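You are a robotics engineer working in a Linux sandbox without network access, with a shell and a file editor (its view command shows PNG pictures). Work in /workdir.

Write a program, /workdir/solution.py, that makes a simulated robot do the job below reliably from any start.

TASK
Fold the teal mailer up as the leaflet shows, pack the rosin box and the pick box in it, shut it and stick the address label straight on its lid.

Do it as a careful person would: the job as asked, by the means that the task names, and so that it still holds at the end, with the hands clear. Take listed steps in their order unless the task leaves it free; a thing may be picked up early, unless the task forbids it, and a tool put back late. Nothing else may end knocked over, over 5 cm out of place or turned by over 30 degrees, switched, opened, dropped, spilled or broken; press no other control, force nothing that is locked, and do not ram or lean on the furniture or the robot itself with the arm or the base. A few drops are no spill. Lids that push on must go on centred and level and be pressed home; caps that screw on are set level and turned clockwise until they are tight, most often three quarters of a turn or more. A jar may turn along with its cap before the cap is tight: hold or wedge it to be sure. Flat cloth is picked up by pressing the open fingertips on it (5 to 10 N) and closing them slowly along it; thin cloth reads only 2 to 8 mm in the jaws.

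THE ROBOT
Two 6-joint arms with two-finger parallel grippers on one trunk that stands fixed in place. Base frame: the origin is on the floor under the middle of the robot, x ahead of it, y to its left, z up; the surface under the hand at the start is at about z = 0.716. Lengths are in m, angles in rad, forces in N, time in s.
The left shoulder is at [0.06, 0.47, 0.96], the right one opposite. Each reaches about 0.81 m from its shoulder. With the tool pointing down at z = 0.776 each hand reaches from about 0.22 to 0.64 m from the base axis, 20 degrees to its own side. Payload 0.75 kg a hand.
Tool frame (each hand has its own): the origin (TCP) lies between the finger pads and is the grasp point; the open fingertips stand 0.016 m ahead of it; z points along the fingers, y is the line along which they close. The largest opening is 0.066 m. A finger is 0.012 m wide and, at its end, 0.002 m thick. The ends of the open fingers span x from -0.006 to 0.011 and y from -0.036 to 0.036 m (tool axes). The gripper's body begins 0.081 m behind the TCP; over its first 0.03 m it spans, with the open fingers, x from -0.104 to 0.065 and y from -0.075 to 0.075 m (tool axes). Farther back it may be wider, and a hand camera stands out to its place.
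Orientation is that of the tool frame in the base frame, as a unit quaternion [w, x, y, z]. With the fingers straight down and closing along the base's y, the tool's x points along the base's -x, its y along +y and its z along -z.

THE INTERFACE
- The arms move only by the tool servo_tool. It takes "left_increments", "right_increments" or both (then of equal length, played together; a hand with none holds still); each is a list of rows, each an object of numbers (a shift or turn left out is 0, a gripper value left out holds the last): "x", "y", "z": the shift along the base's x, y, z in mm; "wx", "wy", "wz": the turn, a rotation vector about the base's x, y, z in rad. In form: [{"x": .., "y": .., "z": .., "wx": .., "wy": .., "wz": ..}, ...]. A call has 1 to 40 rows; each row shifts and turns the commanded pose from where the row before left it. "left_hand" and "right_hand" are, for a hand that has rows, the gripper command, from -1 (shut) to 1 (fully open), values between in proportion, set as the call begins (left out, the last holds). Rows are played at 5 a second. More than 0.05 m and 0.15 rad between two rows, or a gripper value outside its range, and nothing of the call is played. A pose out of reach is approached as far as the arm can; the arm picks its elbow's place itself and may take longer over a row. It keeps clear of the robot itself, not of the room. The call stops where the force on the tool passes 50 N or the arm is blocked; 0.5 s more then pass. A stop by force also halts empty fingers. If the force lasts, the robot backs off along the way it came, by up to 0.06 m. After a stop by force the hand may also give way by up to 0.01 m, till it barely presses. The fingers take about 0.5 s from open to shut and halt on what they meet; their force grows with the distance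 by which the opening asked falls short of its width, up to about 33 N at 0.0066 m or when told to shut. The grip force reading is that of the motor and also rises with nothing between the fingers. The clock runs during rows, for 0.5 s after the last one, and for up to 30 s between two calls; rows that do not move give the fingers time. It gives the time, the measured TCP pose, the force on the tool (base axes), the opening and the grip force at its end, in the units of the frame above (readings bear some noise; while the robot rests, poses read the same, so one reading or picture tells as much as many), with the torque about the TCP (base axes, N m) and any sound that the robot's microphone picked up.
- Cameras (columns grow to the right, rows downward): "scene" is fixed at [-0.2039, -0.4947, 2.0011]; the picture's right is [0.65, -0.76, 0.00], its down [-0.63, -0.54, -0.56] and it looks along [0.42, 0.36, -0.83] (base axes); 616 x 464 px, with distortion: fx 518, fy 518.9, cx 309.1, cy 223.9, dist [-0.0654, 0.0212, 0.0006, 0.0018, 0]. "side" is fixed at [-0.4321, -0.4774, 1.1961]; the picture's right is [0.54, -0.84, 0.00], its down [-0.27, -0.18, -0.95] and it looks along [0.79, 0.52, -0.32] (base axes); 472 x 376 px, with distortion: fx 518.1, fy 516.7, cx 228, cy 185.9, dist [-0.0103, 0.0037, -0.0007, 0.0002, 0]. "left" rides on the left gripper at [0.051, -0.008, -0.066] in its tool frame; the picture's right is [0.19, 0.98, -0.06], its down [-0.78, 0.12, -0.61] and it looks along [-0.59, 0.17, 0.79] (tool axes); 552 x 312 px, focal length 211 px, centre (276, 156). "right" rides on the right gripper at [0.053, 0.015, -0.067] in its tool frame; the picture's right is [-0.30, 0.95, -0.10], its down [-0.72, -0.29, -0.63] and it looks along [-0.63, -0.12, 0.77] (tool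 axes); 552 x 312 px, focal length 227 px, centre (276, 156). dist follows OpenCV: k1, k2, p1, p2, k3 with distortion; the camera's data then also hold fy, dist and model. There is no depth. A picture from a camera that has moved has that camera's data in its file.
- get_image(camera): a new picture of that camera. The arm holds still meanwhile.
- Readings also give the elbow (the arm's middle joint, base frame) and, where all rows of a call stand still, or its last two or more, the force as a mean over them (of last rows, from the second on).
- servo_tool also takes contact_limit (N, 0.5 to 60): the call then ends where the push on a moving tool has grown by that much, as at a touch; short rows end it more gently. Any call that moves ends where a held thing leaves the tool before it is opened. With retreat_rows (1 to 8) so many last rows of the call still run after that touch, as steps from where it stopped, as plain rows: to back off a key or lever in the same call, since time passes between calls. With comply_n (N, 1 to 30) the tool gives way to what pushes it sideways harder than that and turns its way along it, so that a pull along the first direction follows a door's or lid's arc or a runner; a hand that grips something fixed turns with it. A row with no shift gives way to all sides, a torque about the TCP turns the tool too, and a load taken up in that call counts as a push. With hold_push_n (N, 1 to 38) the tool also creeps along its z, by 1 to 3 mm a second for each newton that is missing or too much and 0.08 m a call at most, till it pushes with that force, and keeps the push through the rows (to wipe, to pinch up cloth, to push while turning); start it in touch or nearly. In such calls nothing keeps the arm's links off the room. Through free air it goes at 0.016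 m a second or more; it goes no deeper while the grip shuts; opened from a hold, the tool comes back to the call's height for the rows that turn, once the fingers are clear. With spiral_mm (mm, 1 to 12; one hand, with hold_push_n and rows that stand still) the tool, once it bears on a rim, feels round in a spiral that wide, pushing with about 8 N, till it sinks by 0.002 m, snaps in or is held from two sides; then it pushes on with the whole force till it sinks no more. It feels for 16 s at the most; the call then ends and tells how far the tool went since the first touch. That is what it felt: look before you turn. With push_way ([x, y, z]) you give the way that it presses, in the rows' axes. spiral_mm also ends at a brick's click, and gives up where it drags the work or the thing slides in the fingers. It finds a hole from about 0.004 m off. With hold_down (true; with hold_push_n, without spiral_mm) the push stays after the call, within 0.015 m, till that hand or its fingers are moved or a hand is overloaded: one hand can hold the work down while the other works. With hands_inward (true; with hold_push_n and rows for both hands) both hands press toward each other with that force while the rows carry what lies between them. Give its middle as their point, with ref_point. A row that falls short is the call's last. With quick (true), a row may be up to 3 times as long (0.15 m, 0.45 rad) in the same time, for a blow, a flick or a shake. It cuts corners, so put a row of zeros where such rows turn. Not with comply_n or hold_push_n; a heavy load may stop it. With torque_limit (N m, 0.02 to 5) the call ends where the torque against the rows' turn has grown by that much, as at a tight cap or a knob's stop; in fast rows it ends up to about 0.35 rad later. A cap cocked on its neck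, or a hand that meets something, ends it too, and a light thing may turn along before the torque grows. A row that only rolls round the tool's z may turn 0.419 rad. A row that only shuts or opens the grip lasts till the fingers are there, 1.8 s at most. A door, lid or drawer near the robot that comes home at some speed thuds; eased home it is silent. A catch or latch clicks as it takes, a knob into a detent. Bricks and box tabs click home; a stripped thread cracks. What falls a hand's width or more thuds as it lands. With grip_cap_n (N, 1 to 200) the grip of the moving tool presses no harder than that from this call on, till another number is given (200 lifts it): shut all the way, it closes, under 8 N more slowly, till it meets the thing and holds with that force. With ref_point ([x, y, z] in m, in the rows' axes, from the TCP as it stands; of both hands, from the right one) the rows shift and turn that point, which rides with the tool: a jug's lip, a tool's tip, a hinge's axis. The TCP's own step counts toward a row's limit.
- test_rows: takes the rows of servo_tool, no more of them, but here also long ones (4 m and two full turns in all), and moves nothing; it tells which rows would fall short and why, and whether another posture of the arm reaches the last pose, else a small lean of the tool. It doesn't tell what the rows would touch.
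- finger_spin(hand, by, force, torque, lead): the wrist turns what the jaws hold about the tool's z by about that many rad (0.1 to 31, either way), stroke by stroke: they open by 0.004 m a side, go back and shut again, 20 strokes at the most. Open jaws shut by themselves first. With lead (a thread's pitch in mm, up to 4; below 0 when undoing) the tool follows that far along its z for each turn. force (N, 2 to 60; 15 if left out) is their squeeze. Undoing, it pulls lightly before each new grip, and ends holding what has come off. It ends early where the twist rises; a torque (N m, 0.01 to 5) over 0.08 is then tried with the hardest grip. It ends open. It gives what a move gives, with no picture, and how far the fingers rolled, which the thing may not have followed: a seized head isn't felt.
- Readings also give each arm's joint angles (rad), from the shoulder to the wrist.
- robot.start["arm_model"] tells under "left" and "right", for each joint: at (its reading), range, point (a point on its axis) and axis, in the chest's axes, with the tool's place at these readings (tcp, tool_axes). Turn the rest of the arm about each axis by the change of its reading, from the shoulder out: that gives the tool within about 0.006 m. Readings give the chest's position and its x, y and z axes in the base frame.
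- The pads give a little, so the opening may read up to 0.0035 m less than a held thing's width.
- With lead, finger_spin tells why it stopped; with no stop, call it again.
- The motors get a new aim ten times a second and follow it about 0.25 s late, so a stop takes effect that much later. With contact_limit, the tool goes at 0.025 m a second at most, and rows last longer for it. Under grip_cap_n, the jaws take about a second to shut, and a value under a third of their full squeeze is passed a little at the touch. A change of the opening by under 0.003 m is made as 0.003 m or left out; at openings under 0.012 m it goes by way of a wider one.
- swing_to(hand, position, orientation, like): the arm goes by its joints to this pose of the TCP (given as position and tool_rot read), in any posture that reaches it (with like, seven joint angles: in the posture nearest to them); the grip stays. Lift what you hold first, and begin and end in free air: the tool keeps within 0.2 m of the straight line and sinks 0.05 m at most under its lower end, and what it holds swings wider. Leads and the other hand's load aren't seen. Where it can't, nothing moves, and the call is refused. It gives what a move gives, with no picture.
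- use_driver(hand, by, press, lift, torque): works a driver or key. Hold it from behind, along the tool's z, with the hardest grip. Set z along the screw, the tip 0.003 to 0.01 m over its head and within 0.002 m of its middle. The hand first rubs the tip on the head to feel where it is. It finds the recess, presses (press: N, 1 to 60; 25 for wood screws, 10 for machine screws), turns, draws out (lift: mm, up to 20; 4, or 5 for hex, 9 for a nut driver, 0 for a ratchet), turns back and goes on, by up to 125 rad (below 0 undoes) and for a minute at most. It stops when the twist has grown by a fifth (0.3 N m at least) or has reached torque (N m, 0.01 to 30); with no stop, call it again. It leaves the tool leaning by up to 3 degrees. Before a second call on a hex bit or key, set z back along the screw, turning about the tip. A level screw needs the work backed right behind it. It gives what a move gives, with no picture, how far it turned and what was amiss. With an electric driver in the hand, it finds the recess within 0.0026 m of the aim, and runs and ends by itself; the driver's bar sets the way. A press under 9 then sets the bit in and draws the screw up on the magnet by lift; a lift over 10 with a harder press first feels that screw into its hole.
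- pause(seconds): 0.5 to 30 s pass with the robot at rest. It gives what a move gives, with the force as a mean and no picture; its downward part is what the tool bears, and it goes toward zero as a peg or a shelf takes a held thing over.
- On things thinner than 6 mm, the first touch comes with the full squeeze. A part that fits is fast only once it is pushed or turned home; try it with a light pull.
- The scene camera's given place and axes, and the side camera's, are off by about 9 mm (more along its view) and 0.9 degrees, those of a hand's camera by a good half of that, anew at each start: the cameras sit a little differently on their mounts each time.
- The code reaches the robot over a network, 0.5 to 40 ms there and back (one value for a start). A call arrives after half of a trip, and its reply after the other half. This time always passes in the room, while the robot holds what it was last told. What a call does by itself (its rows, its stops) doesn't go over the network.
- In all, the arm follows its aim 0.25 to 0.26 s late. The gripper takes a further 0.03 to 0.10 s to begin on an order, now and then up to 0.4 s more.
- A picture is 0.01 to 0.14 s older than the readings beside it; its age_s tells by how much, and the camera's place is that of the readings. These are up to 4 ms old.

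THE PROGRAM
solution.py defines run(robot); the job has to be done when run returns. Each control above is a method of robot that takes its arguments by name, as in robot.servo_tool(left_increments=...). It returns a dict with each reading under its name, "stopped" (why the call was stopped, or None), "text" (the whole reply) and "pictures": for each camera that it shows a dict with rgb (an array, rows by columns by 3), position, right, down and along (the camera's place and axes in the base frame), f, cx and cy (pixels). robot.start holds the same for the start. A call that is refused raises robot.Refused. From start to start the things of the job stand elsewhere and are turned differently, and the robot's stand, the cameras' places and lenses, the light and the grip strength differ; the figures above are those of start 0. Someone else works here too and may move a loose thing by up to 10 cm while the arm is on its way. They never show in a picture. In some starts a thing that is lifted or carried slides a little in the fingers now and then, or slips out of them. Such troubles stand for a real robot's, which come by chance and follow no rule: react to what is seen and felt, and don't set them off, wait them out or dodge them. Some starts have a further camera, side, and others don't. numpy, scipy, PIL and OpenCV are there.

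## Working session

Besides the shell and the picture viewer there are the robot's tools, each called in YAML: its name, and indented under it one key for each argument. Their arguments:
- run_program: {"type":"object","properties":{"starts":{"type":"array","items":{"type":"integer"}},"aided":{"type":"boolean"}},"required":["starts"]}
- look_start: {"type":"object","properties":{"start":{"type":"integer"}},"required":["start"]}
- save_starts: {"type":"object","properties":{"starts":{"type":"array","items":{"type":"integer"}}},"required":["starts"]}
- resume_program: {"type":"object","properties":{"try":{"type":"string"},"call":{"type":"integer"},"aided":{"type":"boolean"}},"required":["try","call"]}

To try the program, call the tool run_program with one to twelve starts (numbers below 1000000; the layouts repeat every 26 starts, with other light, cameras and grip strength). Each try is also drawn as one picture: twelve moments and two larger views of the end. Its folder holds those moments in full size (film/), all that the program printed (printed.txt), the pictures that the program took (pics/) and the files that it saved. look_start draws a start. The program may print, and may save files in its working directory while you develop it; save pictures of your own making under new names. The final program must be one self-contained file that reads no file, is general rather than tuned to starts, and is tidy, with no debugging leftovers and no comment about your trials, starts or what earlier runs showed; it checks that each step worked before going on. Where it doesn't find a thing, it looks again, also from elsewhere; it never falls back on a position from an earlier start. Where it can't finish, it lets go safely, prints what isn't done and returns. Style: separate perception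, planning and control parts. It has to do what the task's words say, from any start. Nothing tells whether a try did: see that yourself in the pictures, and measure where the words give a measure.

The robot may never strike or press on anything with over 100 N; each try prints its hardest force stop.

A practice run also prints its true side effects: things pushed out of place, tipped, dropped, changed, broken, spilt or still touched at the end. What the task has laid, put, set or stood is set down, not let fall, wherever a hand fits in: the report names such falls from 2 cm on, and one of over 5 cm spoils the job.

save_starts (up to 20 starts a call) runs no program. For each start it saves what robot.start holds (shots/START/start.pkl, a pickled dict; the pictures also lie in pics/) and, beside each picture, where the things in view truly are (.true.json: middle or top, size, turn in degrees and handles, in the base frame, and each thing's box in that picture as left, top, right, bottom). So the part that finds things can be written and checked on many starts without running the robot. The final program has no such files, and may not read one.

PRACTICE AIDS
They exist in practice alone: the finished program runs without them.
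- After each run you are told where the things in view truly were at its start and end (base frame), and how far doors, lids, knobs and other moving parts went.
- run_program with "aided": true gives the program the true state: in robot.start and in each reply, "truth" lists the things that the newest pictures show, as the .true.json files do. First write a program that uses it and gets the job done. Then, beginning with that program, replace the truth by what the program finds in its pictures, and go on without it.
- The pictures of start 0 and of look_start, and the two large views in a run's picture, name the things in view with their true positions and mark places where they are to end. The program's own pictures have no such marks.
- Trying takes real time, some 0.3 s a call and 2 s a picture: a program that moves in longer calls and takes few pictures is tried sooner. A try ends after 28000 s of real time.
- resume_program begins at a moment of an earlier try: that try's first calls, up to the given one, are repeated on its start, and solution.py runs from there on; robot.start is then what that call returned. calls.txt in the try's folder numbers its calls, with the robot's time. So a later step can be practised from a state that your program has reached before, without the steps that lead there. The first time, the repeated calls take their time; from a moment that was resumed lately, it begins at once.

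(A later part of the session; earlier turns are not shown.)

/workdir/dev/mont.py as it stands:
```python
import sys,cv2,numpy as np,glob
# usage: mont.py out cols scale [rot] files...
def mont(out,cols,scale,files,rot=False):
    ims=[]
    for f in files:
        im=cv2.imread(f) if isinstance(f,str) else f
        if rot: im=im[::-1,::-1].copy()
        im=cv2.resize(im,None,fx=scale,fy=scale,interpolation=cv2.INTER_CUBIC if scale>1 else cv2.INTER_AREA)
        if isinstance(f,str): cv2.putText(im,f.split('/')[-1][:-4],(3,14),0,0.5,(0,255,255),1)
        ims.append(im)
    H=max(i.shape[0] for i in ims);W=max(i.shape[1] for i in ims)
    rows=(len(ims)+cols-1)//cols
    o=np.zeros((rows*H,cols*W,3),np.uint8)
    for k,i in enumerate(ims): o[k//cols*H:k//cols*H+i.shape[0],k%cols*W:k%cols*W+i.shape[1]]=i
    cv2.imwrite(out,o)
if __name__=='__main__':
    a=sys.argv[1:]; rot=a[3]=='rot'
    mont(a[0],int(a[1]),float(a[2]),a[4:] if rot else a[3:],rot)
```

```bash
cd /workdir && cat src/c_perception.py
```

```text
# ======================================================================================
# Perception
# ======================================================================================

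class View:
    """One picture with its lens."""

    def __init__(self, camera, data):
        self.camera = camera
        self.rgb = cv2.GaussianBlur(np.asarray(data["rgb"], np.float32), (0, 0), 0.7)
        self.focal = np.array([data["f"], data.get("fy", data["f"])], float)
        self.centre = np.array([data["cx"], data["cy"]], float)
        if "dist" in data:
            lens = np.array([[self.focal[0], 0, self.centre[0]], [0, self.focal[1], self.centre[1]], [0, 0, 1]])
            self.rgb = cv2.undistort(self.rgb, lens, np.asarray(data["dist"], float))
        u, _, vt = np.linalg.svd(np.c_[data["right"], data["down"], data["along"]])
        self.stated = Pose(data["position"], u @ vt)
        self.pose = self.stated
        self.size = np.array(self.rgb.shape[1::-1])

    def project(self, points):
        local = (points - self.pose.p) @ self.pose.R
        return self.centre + self.focal * local[..., :2] / np.maximum(local[..., 2:], 1e-3)

    def rays(self, pixels):
        flat = (np.asarray(pixels, float) - self.centre) / self.focal
        return np.concatenate([flat, np.ones_like(flat[..., :1])], axis=-1) @ self.pose.R.T

    def on_level(self, pixels, height):
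        rays = self.rays(pixels)
        return self.pose.p + rays * (height - self.pose.p[2]) / np.minimum(rays[..., 2:], -1e-3)

    def shows(self, points, margin=4):
        pixels = self.project(points)
        ahead = (points - self.pose.p) @ self.pose.R[:, 2] > 0.02
        return ahead & np.all((pixels > margin) & (pixels < self.size - 1 - margin), axis=-1)

    def across(self, points, tangents, outwards):
        """Pixels of edge points, the edges' outward normals there, and pixels per metre along these."""
        pixels = self.project(points)
        along = unit(self.project(points + 1e-4 * tangents) - pixels)
        normals = np.c_[along[:, 1], -along[:, 0]]
        normals *= np.where(np.sum((self.project(points + 1e-4 * outwards) - pixels) * normals, 1) < 0, -1, 1)[:, None]
        slopes = np.stack([np.sum((self.project(points + 1e-5 * e) - pixels) * normals, 1) / 1e-5
                           for e in (EX, EY, EZ)], axis=1)
        return pixels, normals, slopes

    @staticmethod
    def sample(image, pixels):
        return map_coordinates(image, [pixels[..., 1], pixels[..., 0]], order=1, mode="nearest")

    @property
    def brightness(self):
        return self.rgb.max(axis=2)

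    @property
    def teal_excess(self):
        return np.minimum(self.rgb[..., 1], self.rgb[..., 2]) - self.rgb[..., 0]

    @property
    def tealness(self):
        return self.teal_excess / (self.teal_excess + 2 * self.rgb[..., 0] + 30)


def find_steps(view, pixels, normals, reach, signal, inside, outside):
    """Along each normal, the offset at which the signal drops from an inside to an outside pixel."""
    offsets = np.arange(-np.ceil(reach.max()) - 3, np.ceil(reach.max()) + 3.1, 0.5)
    lines = pixels[:, None] + offsets[None, :, None] * normals[:, None]
    drop = -gaussian_filter1d(view.sample(signal, lines), 1.5, axis=1, order=1)
    fits = np.roll(view.sample(inside.astype(np.float32), lines) > 0.5, 6, axis=1)
    fits &= np.roll(view.sample(outside.astype(np.float32), lines) > 0.5, -6, axis=1)
    fits &= (np.abs(offsets) <= reach[:, None]) & np.all((lines > 2) & (lines < view.size - 3), axis=2)
    fits &= (drop >= np.roll(drop, 1, axis=1)) & (drop >= np.roll(drop, -1, axis=1)) & (drop > 0.5)
    best = (drop * fits * np.exp(-(offsets / reach[:, None]) ** 2)).argmax(axis=1).clip(1, len(offsets) - 2)
    rows = np.arange(len(pixels))
    before, peak, after = drop[rows, best - 1], drop[rows, best], drop[rows, best + 1]
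    refined = offsets[best] + 0.25 * np.clip((before - after) / (before - 2 * peak + after - 1e-9), -2, 2)
    return refined, fits[rows, best]


def cut_edges(spacing=4 * MM):
    """Samples of the blank's cut edges: panel index, point, tangent and outward direction."""
    rows = []
    for index, panel in enumerate(PANELS.values()):
        for a, b in zip(panel.outline, np.roll(panel.outline, -1, axis=0)):
            length, tangent = np.linalg.norm(b - a), unit(b - a)
            outward = cross(tangent, EZ)
            for along in np.arange(2.5 * MM, length - 2 * MM, spacing):
                beyond = (a + along * tangent + 1 * MM * outward)[:2] / MM
                if all(cv2.pointPolygonTest((other.outline[:, :2] / MM).astype(np.float32), tuple(beyond), False) < 0
                       for other in PANELS.values()):
                    rows.append((index, a + along * tangent, tangent, outward))
    return tuple(np.array(column) for column in zip(*rows))


CUT_EDGES = cut_edges()


def card_hits(poses, origin, targets):
    """For rays from origin through the targets: how far (target = 1) each meets card, else infinity."""
    nearest = np.full(len(targets), np.inf)
    for name, panel in PANELS.items():
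        to_flat = poses[name].inverse()
        start = to_flat(origin)
        rays = to_flat(targets) - start
        reach = -start[2] / np.where(np.abs(rays[:, 2]) < 1e-9, 1e-9, rays[:, 2])
        hits = start[:2] + reach[:, None] * rays[:, :2]
        corners = panel.outline[:, :2]
        sides = np.roll(corners, -1, axis=0) - corners
        relative = hits[:, None] - corners
        inside = np.all(sides[:, 0] * relative[..., 1] - sides[:, 1] * relative[..., 0] >= 0, axis=1)
        nearest = np.where(inside & (reach > 0), np.minimum(nearest, reach), nearest)
    return nearest


class World:
    """A Kalman filter over the arms' and cameras' errors and the mailer's pose and creases.

    Its frame is near the base frame, with the table level.
    """

    DRIFT = np.array([2, 2, 3, 4, 4, 4]) * 1e-3

    def __init__(self, start):
        self.arms = {hand: Kinematics(start, hand) for hand in HANDS}
        self.joints = {hand: self.arms[hand].read(start) for hand in HANDS}
        self.travel = {hand: np.zeros(6) for hand in HANDS}
        self.opening = {hand: start[hand + "_width"] for hand in HANDS}
        self.mounts = {hand: self.arms[hand].forward(self.joints[hand]).inverse()
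                       * View(hand, start["pictures"][hand]).stated for hand in HANDS}
        spreads = {"mailer": [0.1, 0.1, 8 * MM, 1e-4, 1e-4, 1.0], "creases": [1e-3] * len(CREASES)}
        for camera in ("scene", "side"):
            spreads[camera] = [7 * MM] * 3 + [0.01] * 3
        for hand in HANDS:
            spreads[hand, "offset"] = [0.015, 0.02, 0.02, 0.03, 0.03, 0.03]
            spreads[hand, "drift"] = self.DRIFT
            spreads[hand, "backlash"] = [0.002] * 6
            spreads[hand, "flex"] = [1e-6, 1e-3, 3e-3, 0.015, 0.015, 0.03]
            spreads[hand, "base"] = [4 * MM] * 3 + [0.008] * 3
            spreads[hand, "mount"] = [4.5 * MM] * 3 + [0.006] * 3
        ends = np.cumsum([len(spread) for spread in spreads.values()])
        self.at = {key: np.arange(end - len(spreads[key]), end) for key, end in zip(spreads, ends)}
        self.at.update({name: self.at["creases"][[i]] for i, name in enumerate(CREASES)})
        self.state = np.zeros(ends[-1])
        self.cov = np.diag(np.concatenate(list(spreads.values())) ** 2)
        self.state[self.at["mailer"][2]] = 0.72
        for hand in HANDS:
            self.state[self.at[hand, "backlash"]] = 0.0015

    def __getitem__(self, key):
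        return self.state[self.at[key]]

    # ---- what the state says -----------------------------------------------------------

    @property
    def mailer(self):
        x = self["mailer"]
        return Pose(x[:3], rotation([x[3], x[4], 0]) @ rotation(EZ * x[5]))

    @property
    def table(self):
        return self["mailer"][2] - CARD / 2

    @property
    def creases(self):
        return dict(zip(CREASES, self["creases"]))

    def base(self, hand):
        error = self[hand, "base"]
        return Pose.about(self.arms[hand].points[0], error[3:], 1).shifted(error[:3])

    def joint_error(self, hand, q, travel):
        """True less read joint angles; travel is -1..1 by the way that each joint last went."""
        return (self[hand, "offset"] + self[hand, "drift"] - self[hand, "backlash"] * travel
                + self[hand, "flex"] * self.arms[hand].gravity(q))

    def true_joints(self, hand):
        return self.joints[hand] + self.joint_error(hand, self.joints[hand], self.travel[hand])

    def tool(self, hand):
        return self.base(hand) * self.arms[hand].forward(self.true_joints(hand))

    def tip(self, hand):
        return self.tool(hand) * TIP

    def mount(self, hand):
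        return self.mounts[hand].nudged(self[hand, "mount"])

    def place(self, view):
        """Give the view its best pose; returns how that pose moves with the state."""
        camera = view.camera
        motion = np.zeros((6, len(self.state)))
        if camera not in HANDS:
            view.pose = view.stated.nudged(self[camera])
            motion[:, self.at[camera]] = np.eye(6)
            return motion
        arm, tool = self.arms[camera], self.tool(camera)
        view.pose = tool * self.mount(camera)
        J = arm.jacobian(self.true_joints(camera), view.pose.p)
        by_base = np.eye(6)
        by_base[:3, 3:] = cross(np.eye(3), view.pose.p - arm.points[0]).T
        for part, block in (("offset", J), ("drift", J), ("backlash", -J * self.travel[camera]),
                            ("flex", J * arm.gravity(self.joints[camera])), ("base", by_base),
                            ("mount", np.kron(np.eye(2), tool.R))):
            motion[:, self.at[camera, part]] = block
        return motion

    # ---- what changes it ---------------------------------------------------------------

    def follow(self, reading):
        """Take in the readings after a move."""
        for hand in HANDS:
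            q = self.arms[hand].read(reading)
            moved = q - self.joints[hand]
            self.joints[hand] = q
            self.opening[hand] = reading[hand + "_width"]
            self.travel[hand] = np.clip(self.travel[hand] + moved / 0.005, -1, 1)
            kept = np.exp(-np.linalg.norm(moved) / 1.0)
            index = self.at[hand, "drift"]
            self.state[index] *= kept
            self.cov[index] *= kept
            self.cov[:, index] *= kept
            self.cov[index, index] += (1 - kept ** 2) * self.DRIFT ** 2

    def assume(self, index, values, spreads):
        self.state[index] = values
        self.cov[index] = 0
        self.cov[:, index] = 0
        self.cov[index, index] = np.square(spreads)

    def assume_mailer(self, pose, shift, turn):
        self.assume(self.at["mailer"][[0, 1, 5]], [pose.p[0], pose.p[1], pose.yaw], [shift, shift, turn])

    def loosen_mailer(self, shift, turn):
        index = self.at["mailer"][[0, 1, 5]]
        self.cov[index, index] += np.square([shift, shift, turn])

    def assume_creases(self, degrees, spread_degrees):
        for name, angle in degrees.items():
            self.assume(self.at[name], angle * DEG, spread_degrees * DEG)

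    def _fit(self, measure, rounds=(1, 0.7, 0.5, 0.3, 0.15, 0.07, 0, 0)):
        """Iterated robust update. measure(reach_of) gives residuals in pixels, their slopes by the
        state and the number of edge points looked for. Returns how many fit, and their share."""
        prior, information = self.state.copy(), np.linalg.inv(self.cov)
        for share in rounds:
            def reach_of(slopes):
                spread = np.sqrt(np.sum((slopes @ self.cov) * slopes, axis=1))
                return np.maximum(share * np.minimum(2.5 * spread, 45), 3.0)

            residuals, slopes, sought = measure(reach_of)
            if len(residuals) < 10:
                self.state = prior
                return 0, 0.0
            scale, step = reach_of(slopes) / 4, np.zeros_like(prior)
            for widen in (4, 2, 1, 1):
                weights = 1 / (1 + ((residuals - slopes @ step) / (widen * scale)) ** 2) / (1 + scale) ** 2
                total = information + (slopes.T * weights) @ slopes
                step = np.linalg.solve(total, (slopes.T * weights) @ residuals + information @ (prior - self.state))
            self.state = self.state + step
        self.cov = np.linalg.inv(total)
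        self.cov = (self.cov + self.cov.T) / 2
        good = int(np.sum(np.abs(residuals - slopes @ step) < 1.2))
        return good, good / sought

    def _update(self, measure, least_share):
        before = self.state.copy(), self.cov.copy()
        good, share = self._fit(measure)
        if share < least_share:
            self.state, self.cov = before
        return good, share

    def see_fingers(self, view):
        """Fit a hand camera's seat to the outline of that hand's open fingers."""
        hand = view.camera
        points, tangents, outwards = finger_outline(self.opening[hand])
        brightness = view.brightness

        def measure(reach_of):
            view.pose = self.mount(hand)
            pixels, normals, by_point = view.across(points, tangents, outwards)
            slopes = np.zeros((len(points), len(self.state)))
            slopes[:, self.at[hand, "mount"]] = -np.c_[by_point, cross(points - view.pose.p, by_point)]
            offsets, found = find_steps(view, pixels, normals, reach_of(slopes), -brightness,
                                        brightness < 75, brightness > 80)
            return offsets[found], slopes[found], len(points)

        return self._update(measure, 0.6)

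    def see_mailer(self, view, least_share=0.4):
        """Fit everything to the mailer's outline against what lies behind it."""
        owners, flat_points, flat_tangents, flat_outwards = CUT_EDGES
        signal, tealness = view.teal_excess, view.tealness
        inside, outside = tealness > 0.1, (tealness < 0) & (view.brightness > 70)

        def measure(reach_of):
            camera_motion = self.place(view)
            poses = panel_poses(self.mailer, self.creases)
            turns = np.array([poses[name].R for name in PANELS])[owners]
            points = np.einsum("nij,nj->ni", turns, flat_points) + np.array([poses[name].p for name in PANELS])[owners]
            tangents, outwards = (np.einsum("nij,nj->ni", turns, v) for v in (flat_tangents, flat_outwards))
            sight = unit(view.pose.p - points)
            facing = np.sum(sight * turns[:, :, 2], axis=1)
            points = points + turns[:, :, 2] * (np.sign(facing) * CARD / 2)[:, None]
            pixels, normals, by_point = view.across(points, tangents, outwards)
            clear = np.isinf(card_hits(poses, view.pose.p, view.pose.p + view.rays(pixels + 5 * normals)))
            keep = view.shows(points) & clear & (np.abs(facing) > 0.15)
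            keep &= view.sample(view.brightness, pixels) > 50
            if not keep.any():
                return [], [], 1
            points, by_point = points[keep], by_point[keep]
            slopes = -np.c_[by_point, cross(points - view.pose.p, by_point)] @ camera_motion
            slopes[:, self.at["mailer"]] = np.c_[by_point, cross(points - self.mailer.p, by_point)]
            for index, name in enumerate(PANELS):
                mine = owners[keep] == index
                while name != "floor" and mine.any():
                    panel = PANELS[name]
                    swing = cross(poses[name].R @ panel.axis, points[mine] - poses[name](panel.pivot))
                    slopes[mine, self.at[name][0]] = np.sum(swing * by_point[mine], axis=1)
                    name = panel.parent
            offsets, found = find_steps(view, pixels[keep], normals[keep], reach_of(slopes), signal, inside, outside)
            view.matches = pixels[keep], normals[keep], offsets, found, owners[keep]
            return offsets[found], slopes[found], len(points)

        result = self._update(measure, least_share)
        self.place(view)
        return result


def locate_blank(world, views, cell=4 * MM):
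    """Rough pose of the flat blank: its shape matched to the teal seen on the table. Also a score."""
    xs, ys = np.arange(-0.1, 0.9, cell), np.arange(-0.64, 0.64, cell)
    grid = np.stack([*np.meshgrid(xs, ys), np.full((len(ys), len(xs)), world.table + CARD)], axis=-1)
    evidence = np.zeros(grid.shape[:2], np.float32)
    for view in views:
        world.place(view)
        votes = (view.tealness > 0.12).astype(np.float32) - ((view.tealness < -0.03) & (view.brightness > 80))
        evidence += view.sample(votes, view.project(grid)) * view.shows(grid)
    half = int(0.29 / cell)
    best = (-np.inf, None)
    for yaw in np.arange(-180, 180, 3) * DEG:
        shape = np.zeros((2 * half + 1,) * 2, np.float32)
        for panel in PANELS.values():
            corners = (panel.outline @ rotation(EZ * yaw).T)[:, :2] / cell + half
            cv2.fillConvexPoly(shape, np.round(corners * 16).astype(np.int32), 1.0, shift=4)
        _, score, _, (column, row) = cv2.minMaxLoc(cv2.matchTemplate(evidence, shape, cv2.TM_CCORR))
        if score / shape.sum() > best[0]:
            best = score / shape.sum(), Pose([xs[column + half], ys[row + half], 0], rotation(EZ * yaw))
    return best
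```

```bash
cd /workdir && cat src/d_control.py dev/devlib.py dev/common.py dev/build.sh dev/show.sh dev/e4.py
```

```text
# ======================================================================================
# Control
# ======================================================================================

class Trouble(Exception):
    """A step cannot be done or did not work."""


class Servo:
    """Learns how far one soft arm rests from its command, so that commands can lead by that much.

    Its unknowns: the error of the command as booked here (6), and each joint's friction (6) and sag (6).
    """

    STIFFNESS = np.array([100, 265, 227, 78, 37, 10.0])

    def __init__(self, arm, q):
        self.arm = arm
        self.state = np.r_[np.zeros(6), 3, 19, 10, 5, 5, 6, 0, 3.7, 1.5, 16, 3, 0] * 1e-3
        self.cov = np.diag(np.square(np.r_[np.zeros(6), 2, 6, 4, 2, 2, 2, 0.1, 0.7, 1.5, 8, 8, 20] * 1e-3))
        self.way = np.zeros(6)
        self.rebook(q)

    def rebook(self, q):
        """Guess the robot's own command anew, after it has set it by itself."""
        self.command = self.arm.forward(q + self.lead(q, self.way))
        self.state[:6] = 0
        self.cov[:6] = 0
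        self.cov[:, :6] = 0
        self.cov[:6, :6] = np.diag([0.012] * 3 + [0.04] * 3) ** 2

    @staticmethod
    def loaded(weight):
        """The friction of the two big joints grows with the weight that they bear."""
        return np.r_[1, 0.4 + 0.6 * abs(weight[1]) / 7, 0.6 + 0.4 * abs(weight[2]) / 3, 1, 1, 1]

    def lead(self, q, way):
        weight = self.arm.gravity(q)
        return self.state[6:12] * self.loaded(weight) * way - self.state[12:] * weight

    def learn(self, q, settled):
        """Update from where the arm came to rest in free air; settled marks joints that kept one way."""
        aim = self.arm.inverse(self.command, q)
        if aim is None:
            return
        weight = self.arm.gravity(q)
        to_joints = np.linalg.pinv(self.arm.jacobian(aim), 1e-3)
        slopes = np.c_[-to_joints[:, :3], -to_joints[:, 3:] @ self.command.R,
                       np.diag(self.way * self.loaded(weight)), -np.diag(weight)]
        noise = np.where(settled, [0.002, 0.003, 0.004, 0.005, 0.005, 0.005], self.state[6:12] + 0.005)
        surprise = aim - q - slopes @ self.state
        self.cov += np.diag(np.square(np.r_[[0.1] * 3, [0.2] * 3, [0.15] * 6, 0, 0.03, 0.08, 0.5, 0.5, 1] * 1e-3))
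        expected = slopes @ self.cov @ slopes.T
        noise = noise ** 2 * np.maximum(1, surprise ** 2 / (np.diag(expected) + noise ** 2) / 3)
        gain = self.cov @ slopes.T @ np.linalg.inv(expected + np.diag(noise))
        self.state += gain @ surprise
        self.cov -= gain @ slopes @ self.cov
        self.command = self.command.nudged(np.r_[self.state[:3], self.command.R @ self.state[3:6]])
        self.state[:6] = 0


class Arms:
    """Moves the fingertips along paths given in the world's frame."""

    def __init__(self, robot, world):
        self.robot, self.world = robot, world
        self.reading = robot.start
        self.servos = {hand: Servo(world.arms[hand], world.joints[hand]) for hand in HANDS}
        self.push = {hand: np.zeros(3) for hand in HANDS}
        self.heard = ""

    def look(self, camera):
        view = View(camera, self.robot.get_image(camera=camera)["pictures"][camera])
        self.world.place(view)
        return view

    def _call(self, **arguments):
        self.reading = self.robot.servo_tool(**arguments)
        self.world.follow(self.reading)
        self.heard += self.reading["text"]
        return not self.reading["stopped"] and "out of reach" not in self.reading["text"]

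    def joint_path(self, hand, tips, seed=None):
        """True joint angles for each fingertip pose, or None if one is out of reach."""
        arm, to_base, from_tip = self.world.arms[hand], self.world.base(hand).inverse(), TIP.inverse()
        path = [self.world.true_joints(hand) if seed is None else seed]
        for tip in tips:
            path.append(arm.inverse(to_base * tip * from_tip, path[-1]))
            if path[-1] is None:
                return None

    def _rows(self, hand, tips, pushes):
        """Rows that lead the soft joints so that the fingertips follow the poses and give the pushes."""
        world, servo, arm = self.world, self.servos[hand], self.world.arms[hand]
        path = self.joint_path(hand, tips)
        if path is None:
            raise Trouble(f"the {hand} hand cannot reach where it has to go")
        rows, travel = [], world.travel[hand]
        for before, true, push in zip(path, path[1:], pushes):
            load = arm.jacobian(true)[:3].T @ push / servo.STIFFNESS
            more_load = arm.jacobian(true)[:3].T @ (push - self.push[hand]) / servo.STIFFNESS
            servo.way = np.clip(servo.way + (true - before + more_load) / 0.0015, -1, 1)
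            travel = np.clip(travel + (true - before) / 0.0015, -1, 1)
            q = true - world.joint_error(hand, true, travel)
            command = arm.forward(q + servo.lead(q, servo.way) + load)
            step = servo.command.twist_to(command)
            step /= max(1, np.linalg.norm(step[:3]) / 0.049, np.linalg.norm(step[3:]) / 0.148)
            servo.command, self.push[hand] = servo.command.nudged(step), push
            rows.append(dict(zip(("x", "y", "z", "wx", "wy", "wz"), np.r_[step[:3] / MM, step[3:]].tolist())))
        last = np.diff(path[-6:], axis=0)
        return rows, np.all(last * servo.way > -1e-4, axis=0) & (np.abs(last.sum(axis=0)) > 0.006)

    def move(self, paths, speed=0.12, push=None, grip=None, free=False, **options):
        """Take each hand through its list of fingertip poses, the lists in step with each other.

        push: the force that a hand is to exert (one for the path, or one for each pose);
        grip: its opening; free: nothing is touched, so the servo may learn from the move.
        """
        paths = {hand: [path] if isinstance(path, Pose) else list(path) for hand, path in paths.items()}
        count = max(map(len, paths.values()))
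        corners, forces = {}, {}
        for hand, path in paths.items():
            corners[hand] = [self.world.tip(hand)] + path + path[-1:] * (count - len(path))
            wanted = np.broadcast_to((push or {}).get(hand, np.zeros(3)), (count, 3))
            forces[hand] = np.vstack([self.push[hand], wanted])
        tips, pushes = {hand: [] for hand in paths}, {hand: [] for hand in paths}
        for i in range(count):
            twists = {hand: corners[hand][i].twist_to(corners[hand][i + 1]) for hand in paths}
            steps = int(max(max(np.linalg.norm(t[:3]) / (0.2 * speed), np.linalg.norm(t[3:]) / 0.11)
                            for t in twists.values())) + 1
            shares = list(np.arange(1, steps + 1) / steps)
            if i == count - 1:
                shares[-1:] = [1 - 0.4 / steps, 1 - 0.1 / steps, 1]
            for hand in paths:
                tips[hand] += [corners[hand][i].nudged(twists[hand] * s) for s in shares]
                pushes[hand] += [forces[hand][i] * (1 - s) + forces[hand][i + 1] * s for s in shares]
        plans = {hand: self._rows(hand, tips[hand], pushes[hand]) for hand in paths}
        options.update({hand + "_hand": float(np.clip(2 * width / FULL_OPENING - 1, -1, 1))
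                        for hand, width in (grip or {}).items()})
        total = len(next(iter(tips.values())))
        for first in range(0, total, 40):
            rows = {hand + "_increments": plan[0][first:first + 40] for hand, plan in plans.items()}
            if not self._call(**rows, **options):
                for hand in paths:
                    self.servos[hand].rebook(self.world.joints[hand])
                    self.push[hand] = np.zeros(3)
                return False
        if free:
            for hand, (_, settled) in plans.items():
                self.servos[hand].learn(self.world.joints[hand], settled)
        return True

    def reach(self, paths, within=1.5 * MM, **options):
        """A move through free air, corrected until the fingertips are where they should be."""
        done = self.move(paths, free=True, **options)
        goals = {hand: path if isinstance(path, Pose) else path[-1] for hand, path in paths.items()}
        for _ in range(3):
            off = {hand: goal for hand, goal in goals.items()
                   if np.linalg.norm(goal.p - self.world.tip(hand).p) > within}
            if not off:
                return True
            done = self.move(off, speed=0.06, free=True)
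        return done

    def grip(self, hand, width, **options):
        self._call(**{hand + "_increments": [{"x": 0.0}] * 3,
                      hand + "_hand": float(np.clip(2 * width / FULL_OPENING - 1, -1, 1))}, **options)
        return self.world.opening[hand]


# ---------------------------------------------------------------- development only
import pickle, base64, zlib, traceback, time
np.set_printoptions(linewidth=200, suppress=True)
TN={'front':'front wall','back':'back wall','lid':'lid','tuck':'tuck flap'}
for _s in HANDS: TN.update({f'{_s} front ear':f'{_s} front ear',f'{_s} back ear':f'{_s} back ear',f'{_s} outer':f'{_s} outer wall',f'{_s} top':f'{_s} wall top',f'{_s} inner':f'{_s} inner wall',f'{_s} wing':f'{_s} lid wing'})
SHORT={n:''.join(w[0] for w in n.split()).upper() if ' ' in n else n for n in TN}
class Spy:
    def __init__(s,robot):
        s.robot=robot; s.start=robot.start; s.Refused=robot.Refused; s.n=0; s.f=open('log.txt','w'); s.T={}; s.world=None; s.pics=[]; s.take(robot.start); s.goal={}; s.old=[]
    def p(s,*a): print(*a,file=s.f,flush=True)
    def take(s,r):
        for t in r.get('truth') or []: s.T[t['name']]=t
        s.fresh={t['name'] for t in r.get('truth') or []}
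    def state(s):
        m=s.T.get('teal mailer')
        if not m: return ''
        return ' '.join(f"{SHORT[n]}={s.T['teal mailer '+t]['now']:.0f}"+('' if 'teal mailer '+t in s.fresh else '?') for n,t in TN.items() if abs(s.T.get('teal mailer '+t,{}).get('now',0))>0.6)+f" M{','.join(str(round(v*1e3)) for v in m['centre'])}/{m['yaw']:.0f}"+(f"/tilt{m['tilt']}" if m['tilt'] else '')+('' if 'teal mailer' in s.fresh else '?')
    def servo_tool(s,**kw):
        r=s.robot.servo_tool(**kw); s.n+=1; s.take(r); s.last=kw; s.r=r
        return r
    def after(s):
        r=s.r; w=s.world; o=f'{s.n} '
        for h in HANDS:
            if h+'_increments' in s.last:
                t=w.mailer.inverse()*w.tip(h); o+=f"{h[0].upper()} {(t.p*1e3).round(1)} "
                if h in s.goal: o+=f"e{(w.mailer.R.T@(w.tip(h).p-s.goal[h].p)*1e3).round(1)} "
                o+=f"F{(w.mailer.R.T@r[h+'_contact_force']).round(0)} w{r[h+'_width']*1e3:.1f} "
        ex=[l for l in r['text'].split('\n') if not l.startswith(('left_','right_','t:','chest','stops so')) and 'allow' not in l]
        st=s.state().split(); old=getattr(s,'old',[]); s.old=st; s.p(' '.join(o.split()).replace('[ ','[').replace(' ]',']').replace('. ',' ').replace('.]',']'),'|',*[v for v in st if v not in old and v[:-1] not in old],*[e[:100] for e in ex])
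    def get_image(s,camera):
        r=s.robot.get_image(camera=camera); s.n+=1; s.take(r); s.lastpic=r['pictures'][camera]
        if s.world is not None: s.pics.append(dict(n=s.n,camera=camera,data=r['pictures'][camera],world=pickle.dumps(freeze(s.world)),truth=dict(s.T)))
        return r
    def __getattr__(s,k):
        def f(**kw):
            r=getattr(s.robot,k)(**kw); s.n+=1; s.take(r); s.p(s.n,k,[l for l in r['text'].split('\n') if not l.startswith(('left_','right_','t:','chest'))]); return r
        return f
def freeze(o):
    if isinstance(o,Spy): return ('@spy',)
    if type(o).__name__ in globals() and isinstance(globals()[type(o).__name__],type) and hasattr(o,'__dict__'): return ('@',type(o).__name__,id(o),{k:freeze(v) for k,v in o.__dict__.items()})
    if isinstance(o,dict): return {k:freeze(v) for k,v in o.items() if k not in('pictures',)}
    if isinstance(o,list): return [freeze(v) for v in o]
    return o
def thaw(o,spy=None,memo=None):
    memo={} if memo is None else memo
    if isinstance(o,tuple) and len(o) and isinstance(o[0],str) and o[0]=='@spy': return spy
    if isinstance(o,tuple) and len(o) and isinstance(o[0],str) and o[0]=='@':
        if o[2] not in memo:
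            c=globals()[o[1]]; x=memo[o[2]]=c.__new__(c); x.__dict__.update({k:thaw(v,spy,memo) for k,v in o[3].items()})
        return memo[o[2]]
    if isinstance(o,dict): return {k:thaw(v,spy,memo) for k,v in o.items()}
    if isinstance(o,list): return [thaw(v,spy,memo) for v in o]
    return o
def overlay(world,view,raw=None):
    im=np.ascontiguousarray((view.rgb if raw is None else raw)[:,:,::-1]).astype('u1'); im=cv2.resize(im,None,fx=2,fy=2,interpolation=cv2.INTER_CUBIC); world.place(view)
    poses=panel_poses(world.mailer,world.creases)
    for n,pn in PANELS.items():
        P=poses[n](pn.outline)
        for a,b in zip(P,np.roll(P,-1,0)):
            Q=a+np.linspace(0,1,max(2,int(np.linalg.norm(b-a)/0.004)))[:,None]*(b-a)
            for u in view.project(Q[view.shows(Q,0)]): cv2.circle(im,tuple((u*2+.5).round().astype(int).tolist()),1,(255,255,255),-1)
    if hasattr(view,'matches'):
        for u,n,o,f in zip(*view.matches[:4]): cv2.circle(im,tuple(((u+n*o*f)*2+.5).round().astype(int).tolist()),2,(0,255,0) if f and abs(o)<1.2 else (0,0,255),-1)
    return im[::-1,::-1] if view.camera in HANDS else im
def instrument(spy):
    call,move,see=Arms._call,Arms.move,World.see_mailer
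    def _call(self,**kw):
        r=call(self,**kw); spy.world=self.world; spy.after(); return r
    def _move(self,paths,*a,**kw):
        spy.goal={h:p if isinstance(p,Pose) else list(p)[-1] for h,p in paths.items()}; return move(self,paths,*a,**kw)
    def _see(self,view,*a,**kw):
        t0={h:self.mailer.inverse()(self.tip(h).p) for h in HANDS}; r=see(self,view,*a,**kw)
        spy.p(spy.n,'see',view.camera,r[0],round(r[1],2),'est',(self.mailer.p*1e3).round(1),round(self.mailer.yaw/DEG,1),'dtip',*[((self.mailer.inverse()(self.tip(h).p)-t0[h])*1e3).round(1) for h in HANDS if h==view.camera],' '.join(f'{SHORT[n]}={v/DEG:.0f}' for n,v in self.creases.items() if abs(v)>0.02))
        cv2.imwrite(f'o{spy.n:03d}_{view.camera}.jpg',overlay(self,view)); return r
    Arms._call,Arms.move,World.see_mailer=_call,_move,_see
def checkpoint(name,obj):
    open(f'ck_{name}.txt','w').write(f'{SPY.n}\n'+base64.b64encode(zlib.compress(pickle.dumps((SPY.n,SPY.T,freeze(obj))))).decode()); SPY.p('CHECKPOINT',name,SPY.n)
def restore():
    SPY.n,T,o=pickle.loads(zlib.decompress(base64.b64decode(STATE))); SPY.T={**T,**SPY.T}; return thaw(o,SPY)
def snap(*cams):
    for c in cams:
        im=SPY.get_image(camera=c)['pictures'][c]['rgb'][:,:,::-1]; cv2.imwrite(f's{SPY.n:03d}_{c}.jpg',im[::-1,::-1] if c in HANDS else im,[1,95])
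    SPY.p(SPY.n,'snap',*cams,'|',SPY.state())
def run(robot):
    global SPY
    SPY=Spy(robot); instrument(SPY)
    try: main(SPY)
    except Exception: SPY.p(traceback.format_exc())
    finally: pickle.dump(SPY.pics,open('pics.pkl','wb'))
def aim(z,x):
    """tool rotation with fingers along z, camera side (tool x) toward x"""
    z=unit(z); x=unit(np.asarray(x,float)-z*(np.asarray(x,float)@z)); return np.c_[x,cross(z,x),z]
def lean(deg,toward):
    """finger direction: down, leaning so that the fingers point toward the horizontal direction"""
    return np.sin(deg*DEG)*unit(np.r_[toward[:2],0])-np.cos(deg*DEG)*EZ
SG={'left':-1,'right':1}
def calib(robot):
    w=World(robot.start); a=Arms(robot,w); robot.world=w
    views=[View(c,d) for c,d in robot.start['pictures'].items()]
    sc,pose=locate_blank(w,views); SPY.p('blank',sc,pose.p,pose.yaw/DEG); w.assume_mailer(pose,0.012,0.05)
    park={h:Pose([0.3,-SG[h]*0.3,0.98],aim(-EZ,-EX)) for h in HANDS}
    a.move(park,free=True)
    for c in('scene','side'):
        if c in robot.start['pictures']: w.see_mailer(a.look(c))
    for h in HANDS:
        s=SG[h]
        for p,z,x in(((s*40,70,170),lean(5,-EY),-EY),((s*30,0,130),lean(15,-s*EX),(s*.5,-1,0)),((s*10,60,110),lean(0,EX),s*EX),((s*120,30,70),lean(25,-s*EX),s*EX),
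                     ((s*130,-40,70),lean(10,-EY),(s*.6,1,0)),((s*100,-30,60),lean(10,-s*EX),(s*1,0,0)),((s*120,80,60),lean(30,-s*EX),-EY),((s*130,20,90),lean(5,s*EX),(-s*.6,-1,0))):
            a.move({h:w.mailer*Pose(np.array(p)*MM,aim(z,x))},free=True); v=a.look(h)
            if p[2]>120: SPY.p('fingers',w.see_fingers(v),(w[h,'mount']*1e3).round(1))
            w.see_mailer(v)
        a.move({h:park[h]},free=True); SPY.p('servo',(a.servos[h].state*1e3).round(1))
    return a
def sync(w):
    """take the mailer's creases from the truth"""
    w.assume_creases({n:SPY.T['teal mailer '+t]['now'] for n,t in TN.items() if 'teal mailer '+t in SPY.T},1)
def at(w,p,z,x): return w.mailer*Pose(np.array(p,float)*MM,aim(z,x))
def finger(w,p,z,x,opening=0.066):
    """pose that puts the LOWER finger's tip at p (mailer mm)"""
    t=at(w,p,z,x); y=t.R[:,1]; y=y if y[2]>0 else -y
    return t.shifted(y*opening/2)
def hold(a,h,p,z,x,f=6):
    w=a.world; p=np.array(p,float)
    a.reach({h:[at(w,p+[0,0,70],z,x),at(w,p+[0,0,8],z,x)]},grip={h:0},within=3*MM)
    a.move({h:[at(w,p+[0,0,1.5],z,x)]*2},speed=0.02,push={h:[0*EZ,-EZ*f]})
#!/bin/bash
# build.sh exp.py [checkpoint file]
cd /workdir; cat src/*.py dev/devlib.py dev/common.py $1 > solution.py
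if [ -n "$2" ]; then echo "STATE='$(tail -1 $2)'" >> solution.py; echo "resume $(dirname $2) at call $(head -1 $2)"; fi
python3 -c "import ast;ast.parse(open('solution.py').read())"
python3 dev/dry.py
#!/bin/bash
# show.sh [cols] [scale] : log and montage of the snaps of the last run
cd /workdir; python3 -c "import cv2,numpy;cv2.imwrite(\"v/a.png\",numpy.zeros((8,8),\"u1\"))"; D=${3:-$(ls -d runs/* | tail -1)}; echo $D; cut -c1-260 $D/log.txt
ls $D/s[0-9]*.jpg >/dev/null 2>&1 && python3 dev/mont.py v/a.png ${1:-3} ${2:-0.8} $D/s[0-9]*.jpg
def main(robot):
    a=restore(); w=a.world
    zl,xl=lean(15,EX),-EY
    hold(a,'left',(-20,0,0),zl,xl,5)
    h='right'; z,x=lean(48,-EX),-EY
    a.reach({h:[finger(w,(229,0,80),z,x),finger(w,(229,0,10),z,x)]})
    a.move({h:[finger(w,(229,0,-1),z,x)]*2},speed=0.02,push={h:[0*EZ,-EZ*1]})
    for X in(-15,-10,-5,0,5): a.move({'left':at(w,(X,0,1.5),zl,xl)},speed=0.02,push={'left':-EZ*5+w.mailer.R@EX*3})
    snap('right')
    for p in((228,0,2),(226,0,6),(222,0,15),(215,0,30),(205,0,50),(190,0,70),(170,0,90)): a.move({h:finger(w,p,z,x)},speed=0.03)
    snap('right','scene')
    a.move({h:finger(w,(240,0,100),z,x)}); snap('right','scene')
    robot.pause(seconds=5); snap('scene')
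```

View /workdir/shots/13/pics/000_scene.png

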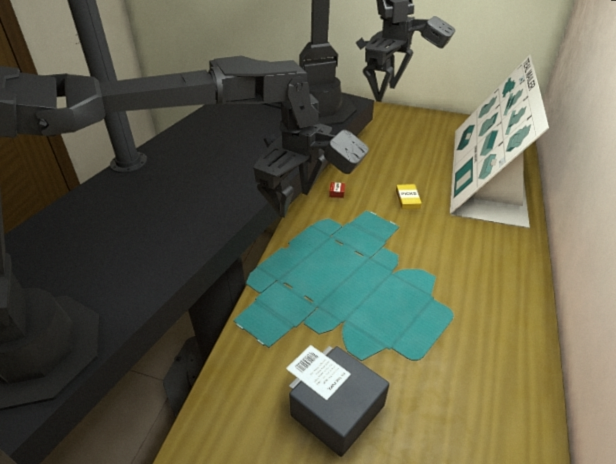

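```bash
cd /workdir && ls shots/13 shots/13/pics && cat shots/13/pics/000_scene.true.json | head -c 5000; ls runs runs/010_start13; cat runs/010_start13/log.txt | cut -c1-220; cat dev/dry.py
```

```text
shots/13:
pics
start.pkl

shots/13/pics:
000_left.json
000_left.png
000_left.true.json
000_right.json
000_right.png
000_right.true.json
000_scene.json
000_scene.png
000_scene.true.json
000_side.json
000_side.png
000_side.true.json
{"time_s": 0.0, "things": [{"name": "teal mailer", "centre": [0.331, 0.014, 0.727], "size": [0.186, 0.108, 0.003], "yaw": -101.0, "tilt": 0, "foot_top_z": [0.726, 0.729], "box": [276, 236, 370, 308]}, {"name": "rosin box", "centre": [0.228, 0.272, 0.736], "size": [0.037, 0.037, 0.021], "yaw": -67.0, "tilt": 0, "foot_top_z": [0.726, 0.747], "box": [329, 182, 345, 198]}, {"name": "teal mailer inside", "top": [0.335, 0.013, 0.729], "size": [0.142, 0.081], "yaw": -101.0}, {"name": "pick box", "centre": [0.398, 0.339, 0.735], "size": [0.048, 0.08, 0.019], "yaw": 32.0, "tilt": 0, "foot_top_z": [0.726, 0.745], "box": [396, 184, 422, 209]}, {"name": "address label", "centre": [0.462, -0.254, 0.801], "size": [0.06, 0.085, 0.0], "yaw": -101.0, "tilt": 0, "foot_top_z": [0.8, 0.801], "box": [286, 345, 351, 400]}, {"name": "teal mailer right outer wall", "centre": [0.308, -0.109, 0.727], "moves": "turns", "axis": [-0.98, 0.18, 0.0], "pivot": [0.314, -0.078, 0.727], "now": -0.0, "shut_open": [90.0, 0.0], "box": [255, 282, 317, 328]}, {"name": "teal mailer right wall top", "centre": [0.301, -0.143, 0.727], "moves": "turns", "axis": [-0.98, 0.18, 0.0], "pivot": [0.302, -0.139, 0.727], "now": 0.0, "shut_open": [90.0, 0.0], "box": [255, 300, 294, 328]}, {"name": "teal mailer right back ear", "centre": [0.393, -0.113, 0.727], "handles": [[0.385, -0.13, 0.727]], "moves":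 "turns", "axis": [-0.98, 0.18, 0.0], "pivot": [0.399, -0.09, 0.727], "now": 0.0, "shut_open": [90.0, 0.0], "box": [303, 307, 341, 335]}, {"name": "teal mailer right inner wall", "centre": [0.295, -0.177, 0.727], "handles": [[0.291, -0.2, 0.727]], "moves": "turns", "axis": [-0.98, 0.18, 0.0], "pivot": [0.301, -0.146, 0.727], "now": 0.0, "shut_open": [90.0, 0.0], "box": [233, 301, 292, 348]}, {"name": "teal mailer right front ear", "centre": [0.227, -0.082, 0.727], "handles": [[0.228, -0.101, 0.727]], "moves": "turns", "axis": [-0.98, 0.18, 0.0], "pivot": [0.229, -0.058, 0.727], "now": -0.0, "shut_open": [90.0, 0.0], "box": [246, 267, 276, 293]}, {"name": "teal mailer back wall", "centre": [0.415, -0.002, 0.727], "moves": "turns", "axis": [-0.18, -0.98, 0.0], "pivot": [0.384, 0.004, 0.727], "now": -0.0, "shut_open": [90.0, 0.0], "box": [318, 258, 394, 323]}, {"name": "teal mailer right lid wing", "centre": [0.478, -0.12, 0.727], "handles": [[0.484, -0.145, 0.727]], "moves": "turns", "axis": [-0.98, 0.18, 0.0], "pivot": [0.481, -0.097, 0.727], "now": 0.0, "shut_open": [90.0, 0.0], "box": [342, 321, 386, 361]}, {"name": "teal mailer front wall", "centre": [0.247, 0.03, 0.727], "moves": "turns", "axis": [0.18, 0.98, 0.0], "pivot": [0.278, 0.024, 0.727], "now": 0.0, "shut_open": [90.0, 0.0], "box": [257, 225, 330, 281]}, {"name": "teal mailer lid", "centre": [0.497, -0.017, 0.727], "moves": "turns", "axis": [-0.18, -0.98, 0.0], "pivot": [0.446, -0.007, 0.727], "now": -0.0, "shut_open": [90.0, 0.0], "box": [345, 273, 434, 350]}, {"name": "label feeder", "centre": [0.502, -0.262, 0.763], "size": [0.12, 0.118, 0.075], "yaw": -101.0, "tilt": 0, "foot_top_z": [0.726, 0.801], "box": [289, 346, 390, 458]}, {"name": "teal mailer left inner wall", "centre": [0.366, 0.205, 0.727], "handles":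 [[0.371, 0.228, 0.727]], "moves": "turns", "axis": [0.98, -0.18, 0.0], "pivot": [0.361, 0.174, 0.727], "now": 0.0, "shut_open": [90.0, 0.0], "box": [351, 210, 400, 241]}]}runs:
003_start0
004_start0
005_start4
006_start13
006_start20
007_start13
008_start13
009_start13
010_start13

runs/010_start13:
calls.txt
film
film.png
log.txt
pics
pics.pkl
printed.txt
s051_right.jpg
s059_right.jpg
s060_scene.jpg
s062_right.jpg
s063_scene.jpg
s065_scene.jpg
solution.py
38 L [-21.6 -2.9 4.7] e[-1.6 -2.9 -3.3] F[-2 -4 2] w0.0 | M331,14,727/-101
39 L [-19.2 -0.6 6.9] e[0.8 -0.6 -1.1] F[-0 -1 -2] w0.0 |
40 L [-19.8 -0.6 1.5] e[0.2 -0.6 -0] F[1 2 6] w0.0 | M331,15,727/-101
41 R [204.9 0.4 34.9] e[-2.1 0.4 0.4] F[2 -2 3] w66.0 |
42 R [205.2 0.3 34.6] e[-1.8 0.3 0] F[-1 2 -4] w66.0 |
43 R [206.6 2.1 35.1] e[-0.3 2.1 0.6] F[-0 2 -5] w66.0 |
44 R [206.6 1.5 34.8] e[-0.3 1.5 0.3] F[-2 1 1] w66.0 |
45 R [207.9 1.3 24.2] e[1 1.3 0.7] F[13 -3 18] w65.3 |
46 L [-12.3 -1.1 1.4] e[2.7 -1.1 -0.1] F[-6 -4 7] w0.0 | M329,8,727/-101
47 L [-11.9 -0.6 1.2] e[-1.9 -0.6 -0.3] F[-13 -8 11] w0.0 |
48 L [-9 0.8 1.5] e[-4 0.8 0] F[-13 -8 12] w0.0 | M330,8,727/-101
49 L [-4.2 1.8 1.3] e[-4.2 1.8 -0.2] F[-13 -5 9] w0.0 |
50 L [0.8 2.5 1.2] e[-4.2 2.5 -0.3] F[-13 -5 9] w0.0 |
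51 snap right |  M330,8,727/-101
52 R [207.7 1.2 24.2] e[1.8 1.2 -2.3] F[3 1 -4] w66.0 | M329,7,727/-101
53 R [207.7 0.6 25.8] e[3.8 0.6 -4.7] F[8 1 -5] w66.0 | RO=1
54 R [205.9 0.3 34.1] e[6 0.3 -5.4] F[9 -1 -3] w66.0 | RT=5 RI=5 M329,8,727/-101
55 R [192.9 -0.1 53.9] e[-0.1 -0.1 -0.6] F[0 -1 -3] w66.0 | M326,5,727/-101
56 R [182.6 -0.6 73.9] e[-0.3 -0.6 -0.6] F[2 -1 -3] w66.0 |
57 R [167.5 -1.6 93.9] e[-0.5 -1.6 -0.7] F[0 -0 -3] w66.0 |
58 R [146.9 -0.1 114.6] e[-1 -0.1 0.1] F[0 0 -3] w66.0 |
60 snap right scene |  M326,5,727/-101
61 R [217.3 -1.2 124] e[-0.6 -1.2 -0.5] F[-3 2 -2] w66.0 |
63 snap right scene |  M326,5,727/-101
64 pause []
65 snap scene |  M326,5,727/-101
"""kinematic dry run of solution.py (python errors, reach, joint limits)"""
import sys,os,pickle,base64,zlib,numpy as np
from scipy.spatial.transform import Rotation as Rot
src=open('/workdir/solution.py').read(); os.makedirs('/tmp/dry',exist_ok=True); os.chdir('/tmp/dry'); G={}; exec(compile(src,'/workdir/solution.py','exec'),G)
class Mock:
    class Refused(Exception): pass
    def __init__(s,n):
        s.start=pickle.load(open(f'/workdir/shots/{n}/start.pkl','rb')); s.k={h:G['Kinematics'](s.start,h) for h in G['HANDS']}; s.q={h:s.k[h].read(s.start) for h in s.k}
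        s.cmd={h:s.k[h].forward(s.q[h]+s.sag(h,s.q[h])) for h in s.k}; s.w={h:0.066 for h in s.k}
        if 'STATE' in G:
            o=G['thaw'](pickle.loads(zlib.decompress(base64.b64decode(G['STATE'])))[2]); a=getattr(o,'arms',o)
            s.k=a.world.arms; s.q=dict(a.world.joints); s.cmd={h:a.servos[h].command for h in s.k}
    def sag(s,h,q): return -np.array([0,3.6,1,15,3,0])*1e-3*s.k[h].gravity(q)
    def read(s,text=''):
        r=dict(stopped=None,text=text,pictures={})
        for h in s.k:
            t=s.k[h].forward(s.q[h]); r.update({h+'_position':t.p,h+'_tool_rot':Rot.from_matrix(t.R).as_quat()[[3,0,1,2]],h+'_joint angles':np.insert(s.q[h],2,0),h+'_width':s.w[h],h+'_contact_force':[0,0,0],h+'_moment':[0,0,0],h+'_finger_force':0})
        return r
    def servo_tool(s,**kw):
        text=''
        for h in s.k:
            for row in kw.get(h+'_increments',[]):
                s.cmd[h]=s.cmd[h].nudged(np.array([row.get(k,0) for k in('x','y','z','wx','wy','wz')])*[1e-3,1e-3,1e-3,1,1,1]); q=s.k[h].inverse(s.cmd[h],s.q[h])
                if q is None: text=f'LIMIT {h} stretched'; continue
                if np.any(q<s.k[h].limits[:,0]) or np.any(q>s.k[h].limits[:,1]) or abs(q[4])<0.12: text=f'LIMIT {h} {q.round(2)}'
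                q=q-s.sag(h,q); pl=np.array([2.5,19,8,4,4,5])*1e-3*G['Servo'].loaded(s.k[h].gravity(q)); s.q[h]=np.clip(s.q[h],q-pl,q+pl)
            if h+'_hand' in kw: s.w[h]=(kw[h+'_hand']+1)*0.033
        return s.read(text)
    def pause(s,seconds): return s.read()
    def get_image(s,camera):
        d=dict(s.start['pictures'][camera]); d['rgb']=d['rgb']*0; return dict(pictures={camera:d})
G['run'](Mock(sys.argv[1] if len(sys.argv)>1 else 13))
L=open('log.txt').read(); print('\n'.join(l[:170] for l in L.split('\n') if 'LIMIT' in l)[:1500]); print(L[L.index('Traceback'):][-900:] if 'Traceback' in L else 'dry ok')
```

```bash
cd /workdir && python3 dev/mont.py v/a.png 2 1.3 runs/010_start13/s051_right.jpg runs/010_start13/s059_right.jpg runs/003_start0/pics/006_left.png; ls runs/004_start0/pics | head -30; cat runs/010_start13/printed.txt | head -30; tail -12 runs/010_start13/calls.txt | cut -c1-250
```

```text
000_left.json
000_left.png
000_right.json
000_right.png
000_scene.json
000_scene.png
000_side.json
000_side.png
002_left.json
002_left.png
004_left.json
004_left.png
005_scene.json
005_scene.png
007_left.json
007_left.png
009_left.json
009_left.png
011_left.json
011_left.png
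014_left.json
014_left.png
015_scene.json
015_scene.png
54 84.5 s servo_tool
55 86.4 s servo_tool
56 88.2 s servo_tool
57 90.1 s servo_tool
58 92.0 s servo_tool
59 92.0 s get_image
60 92.0 s get_image
61 93.6 s servo_tool
62 93.6 s get_image
63 93.6 s get_image
64 99.1 s pause
65 99.1 s get_image
```

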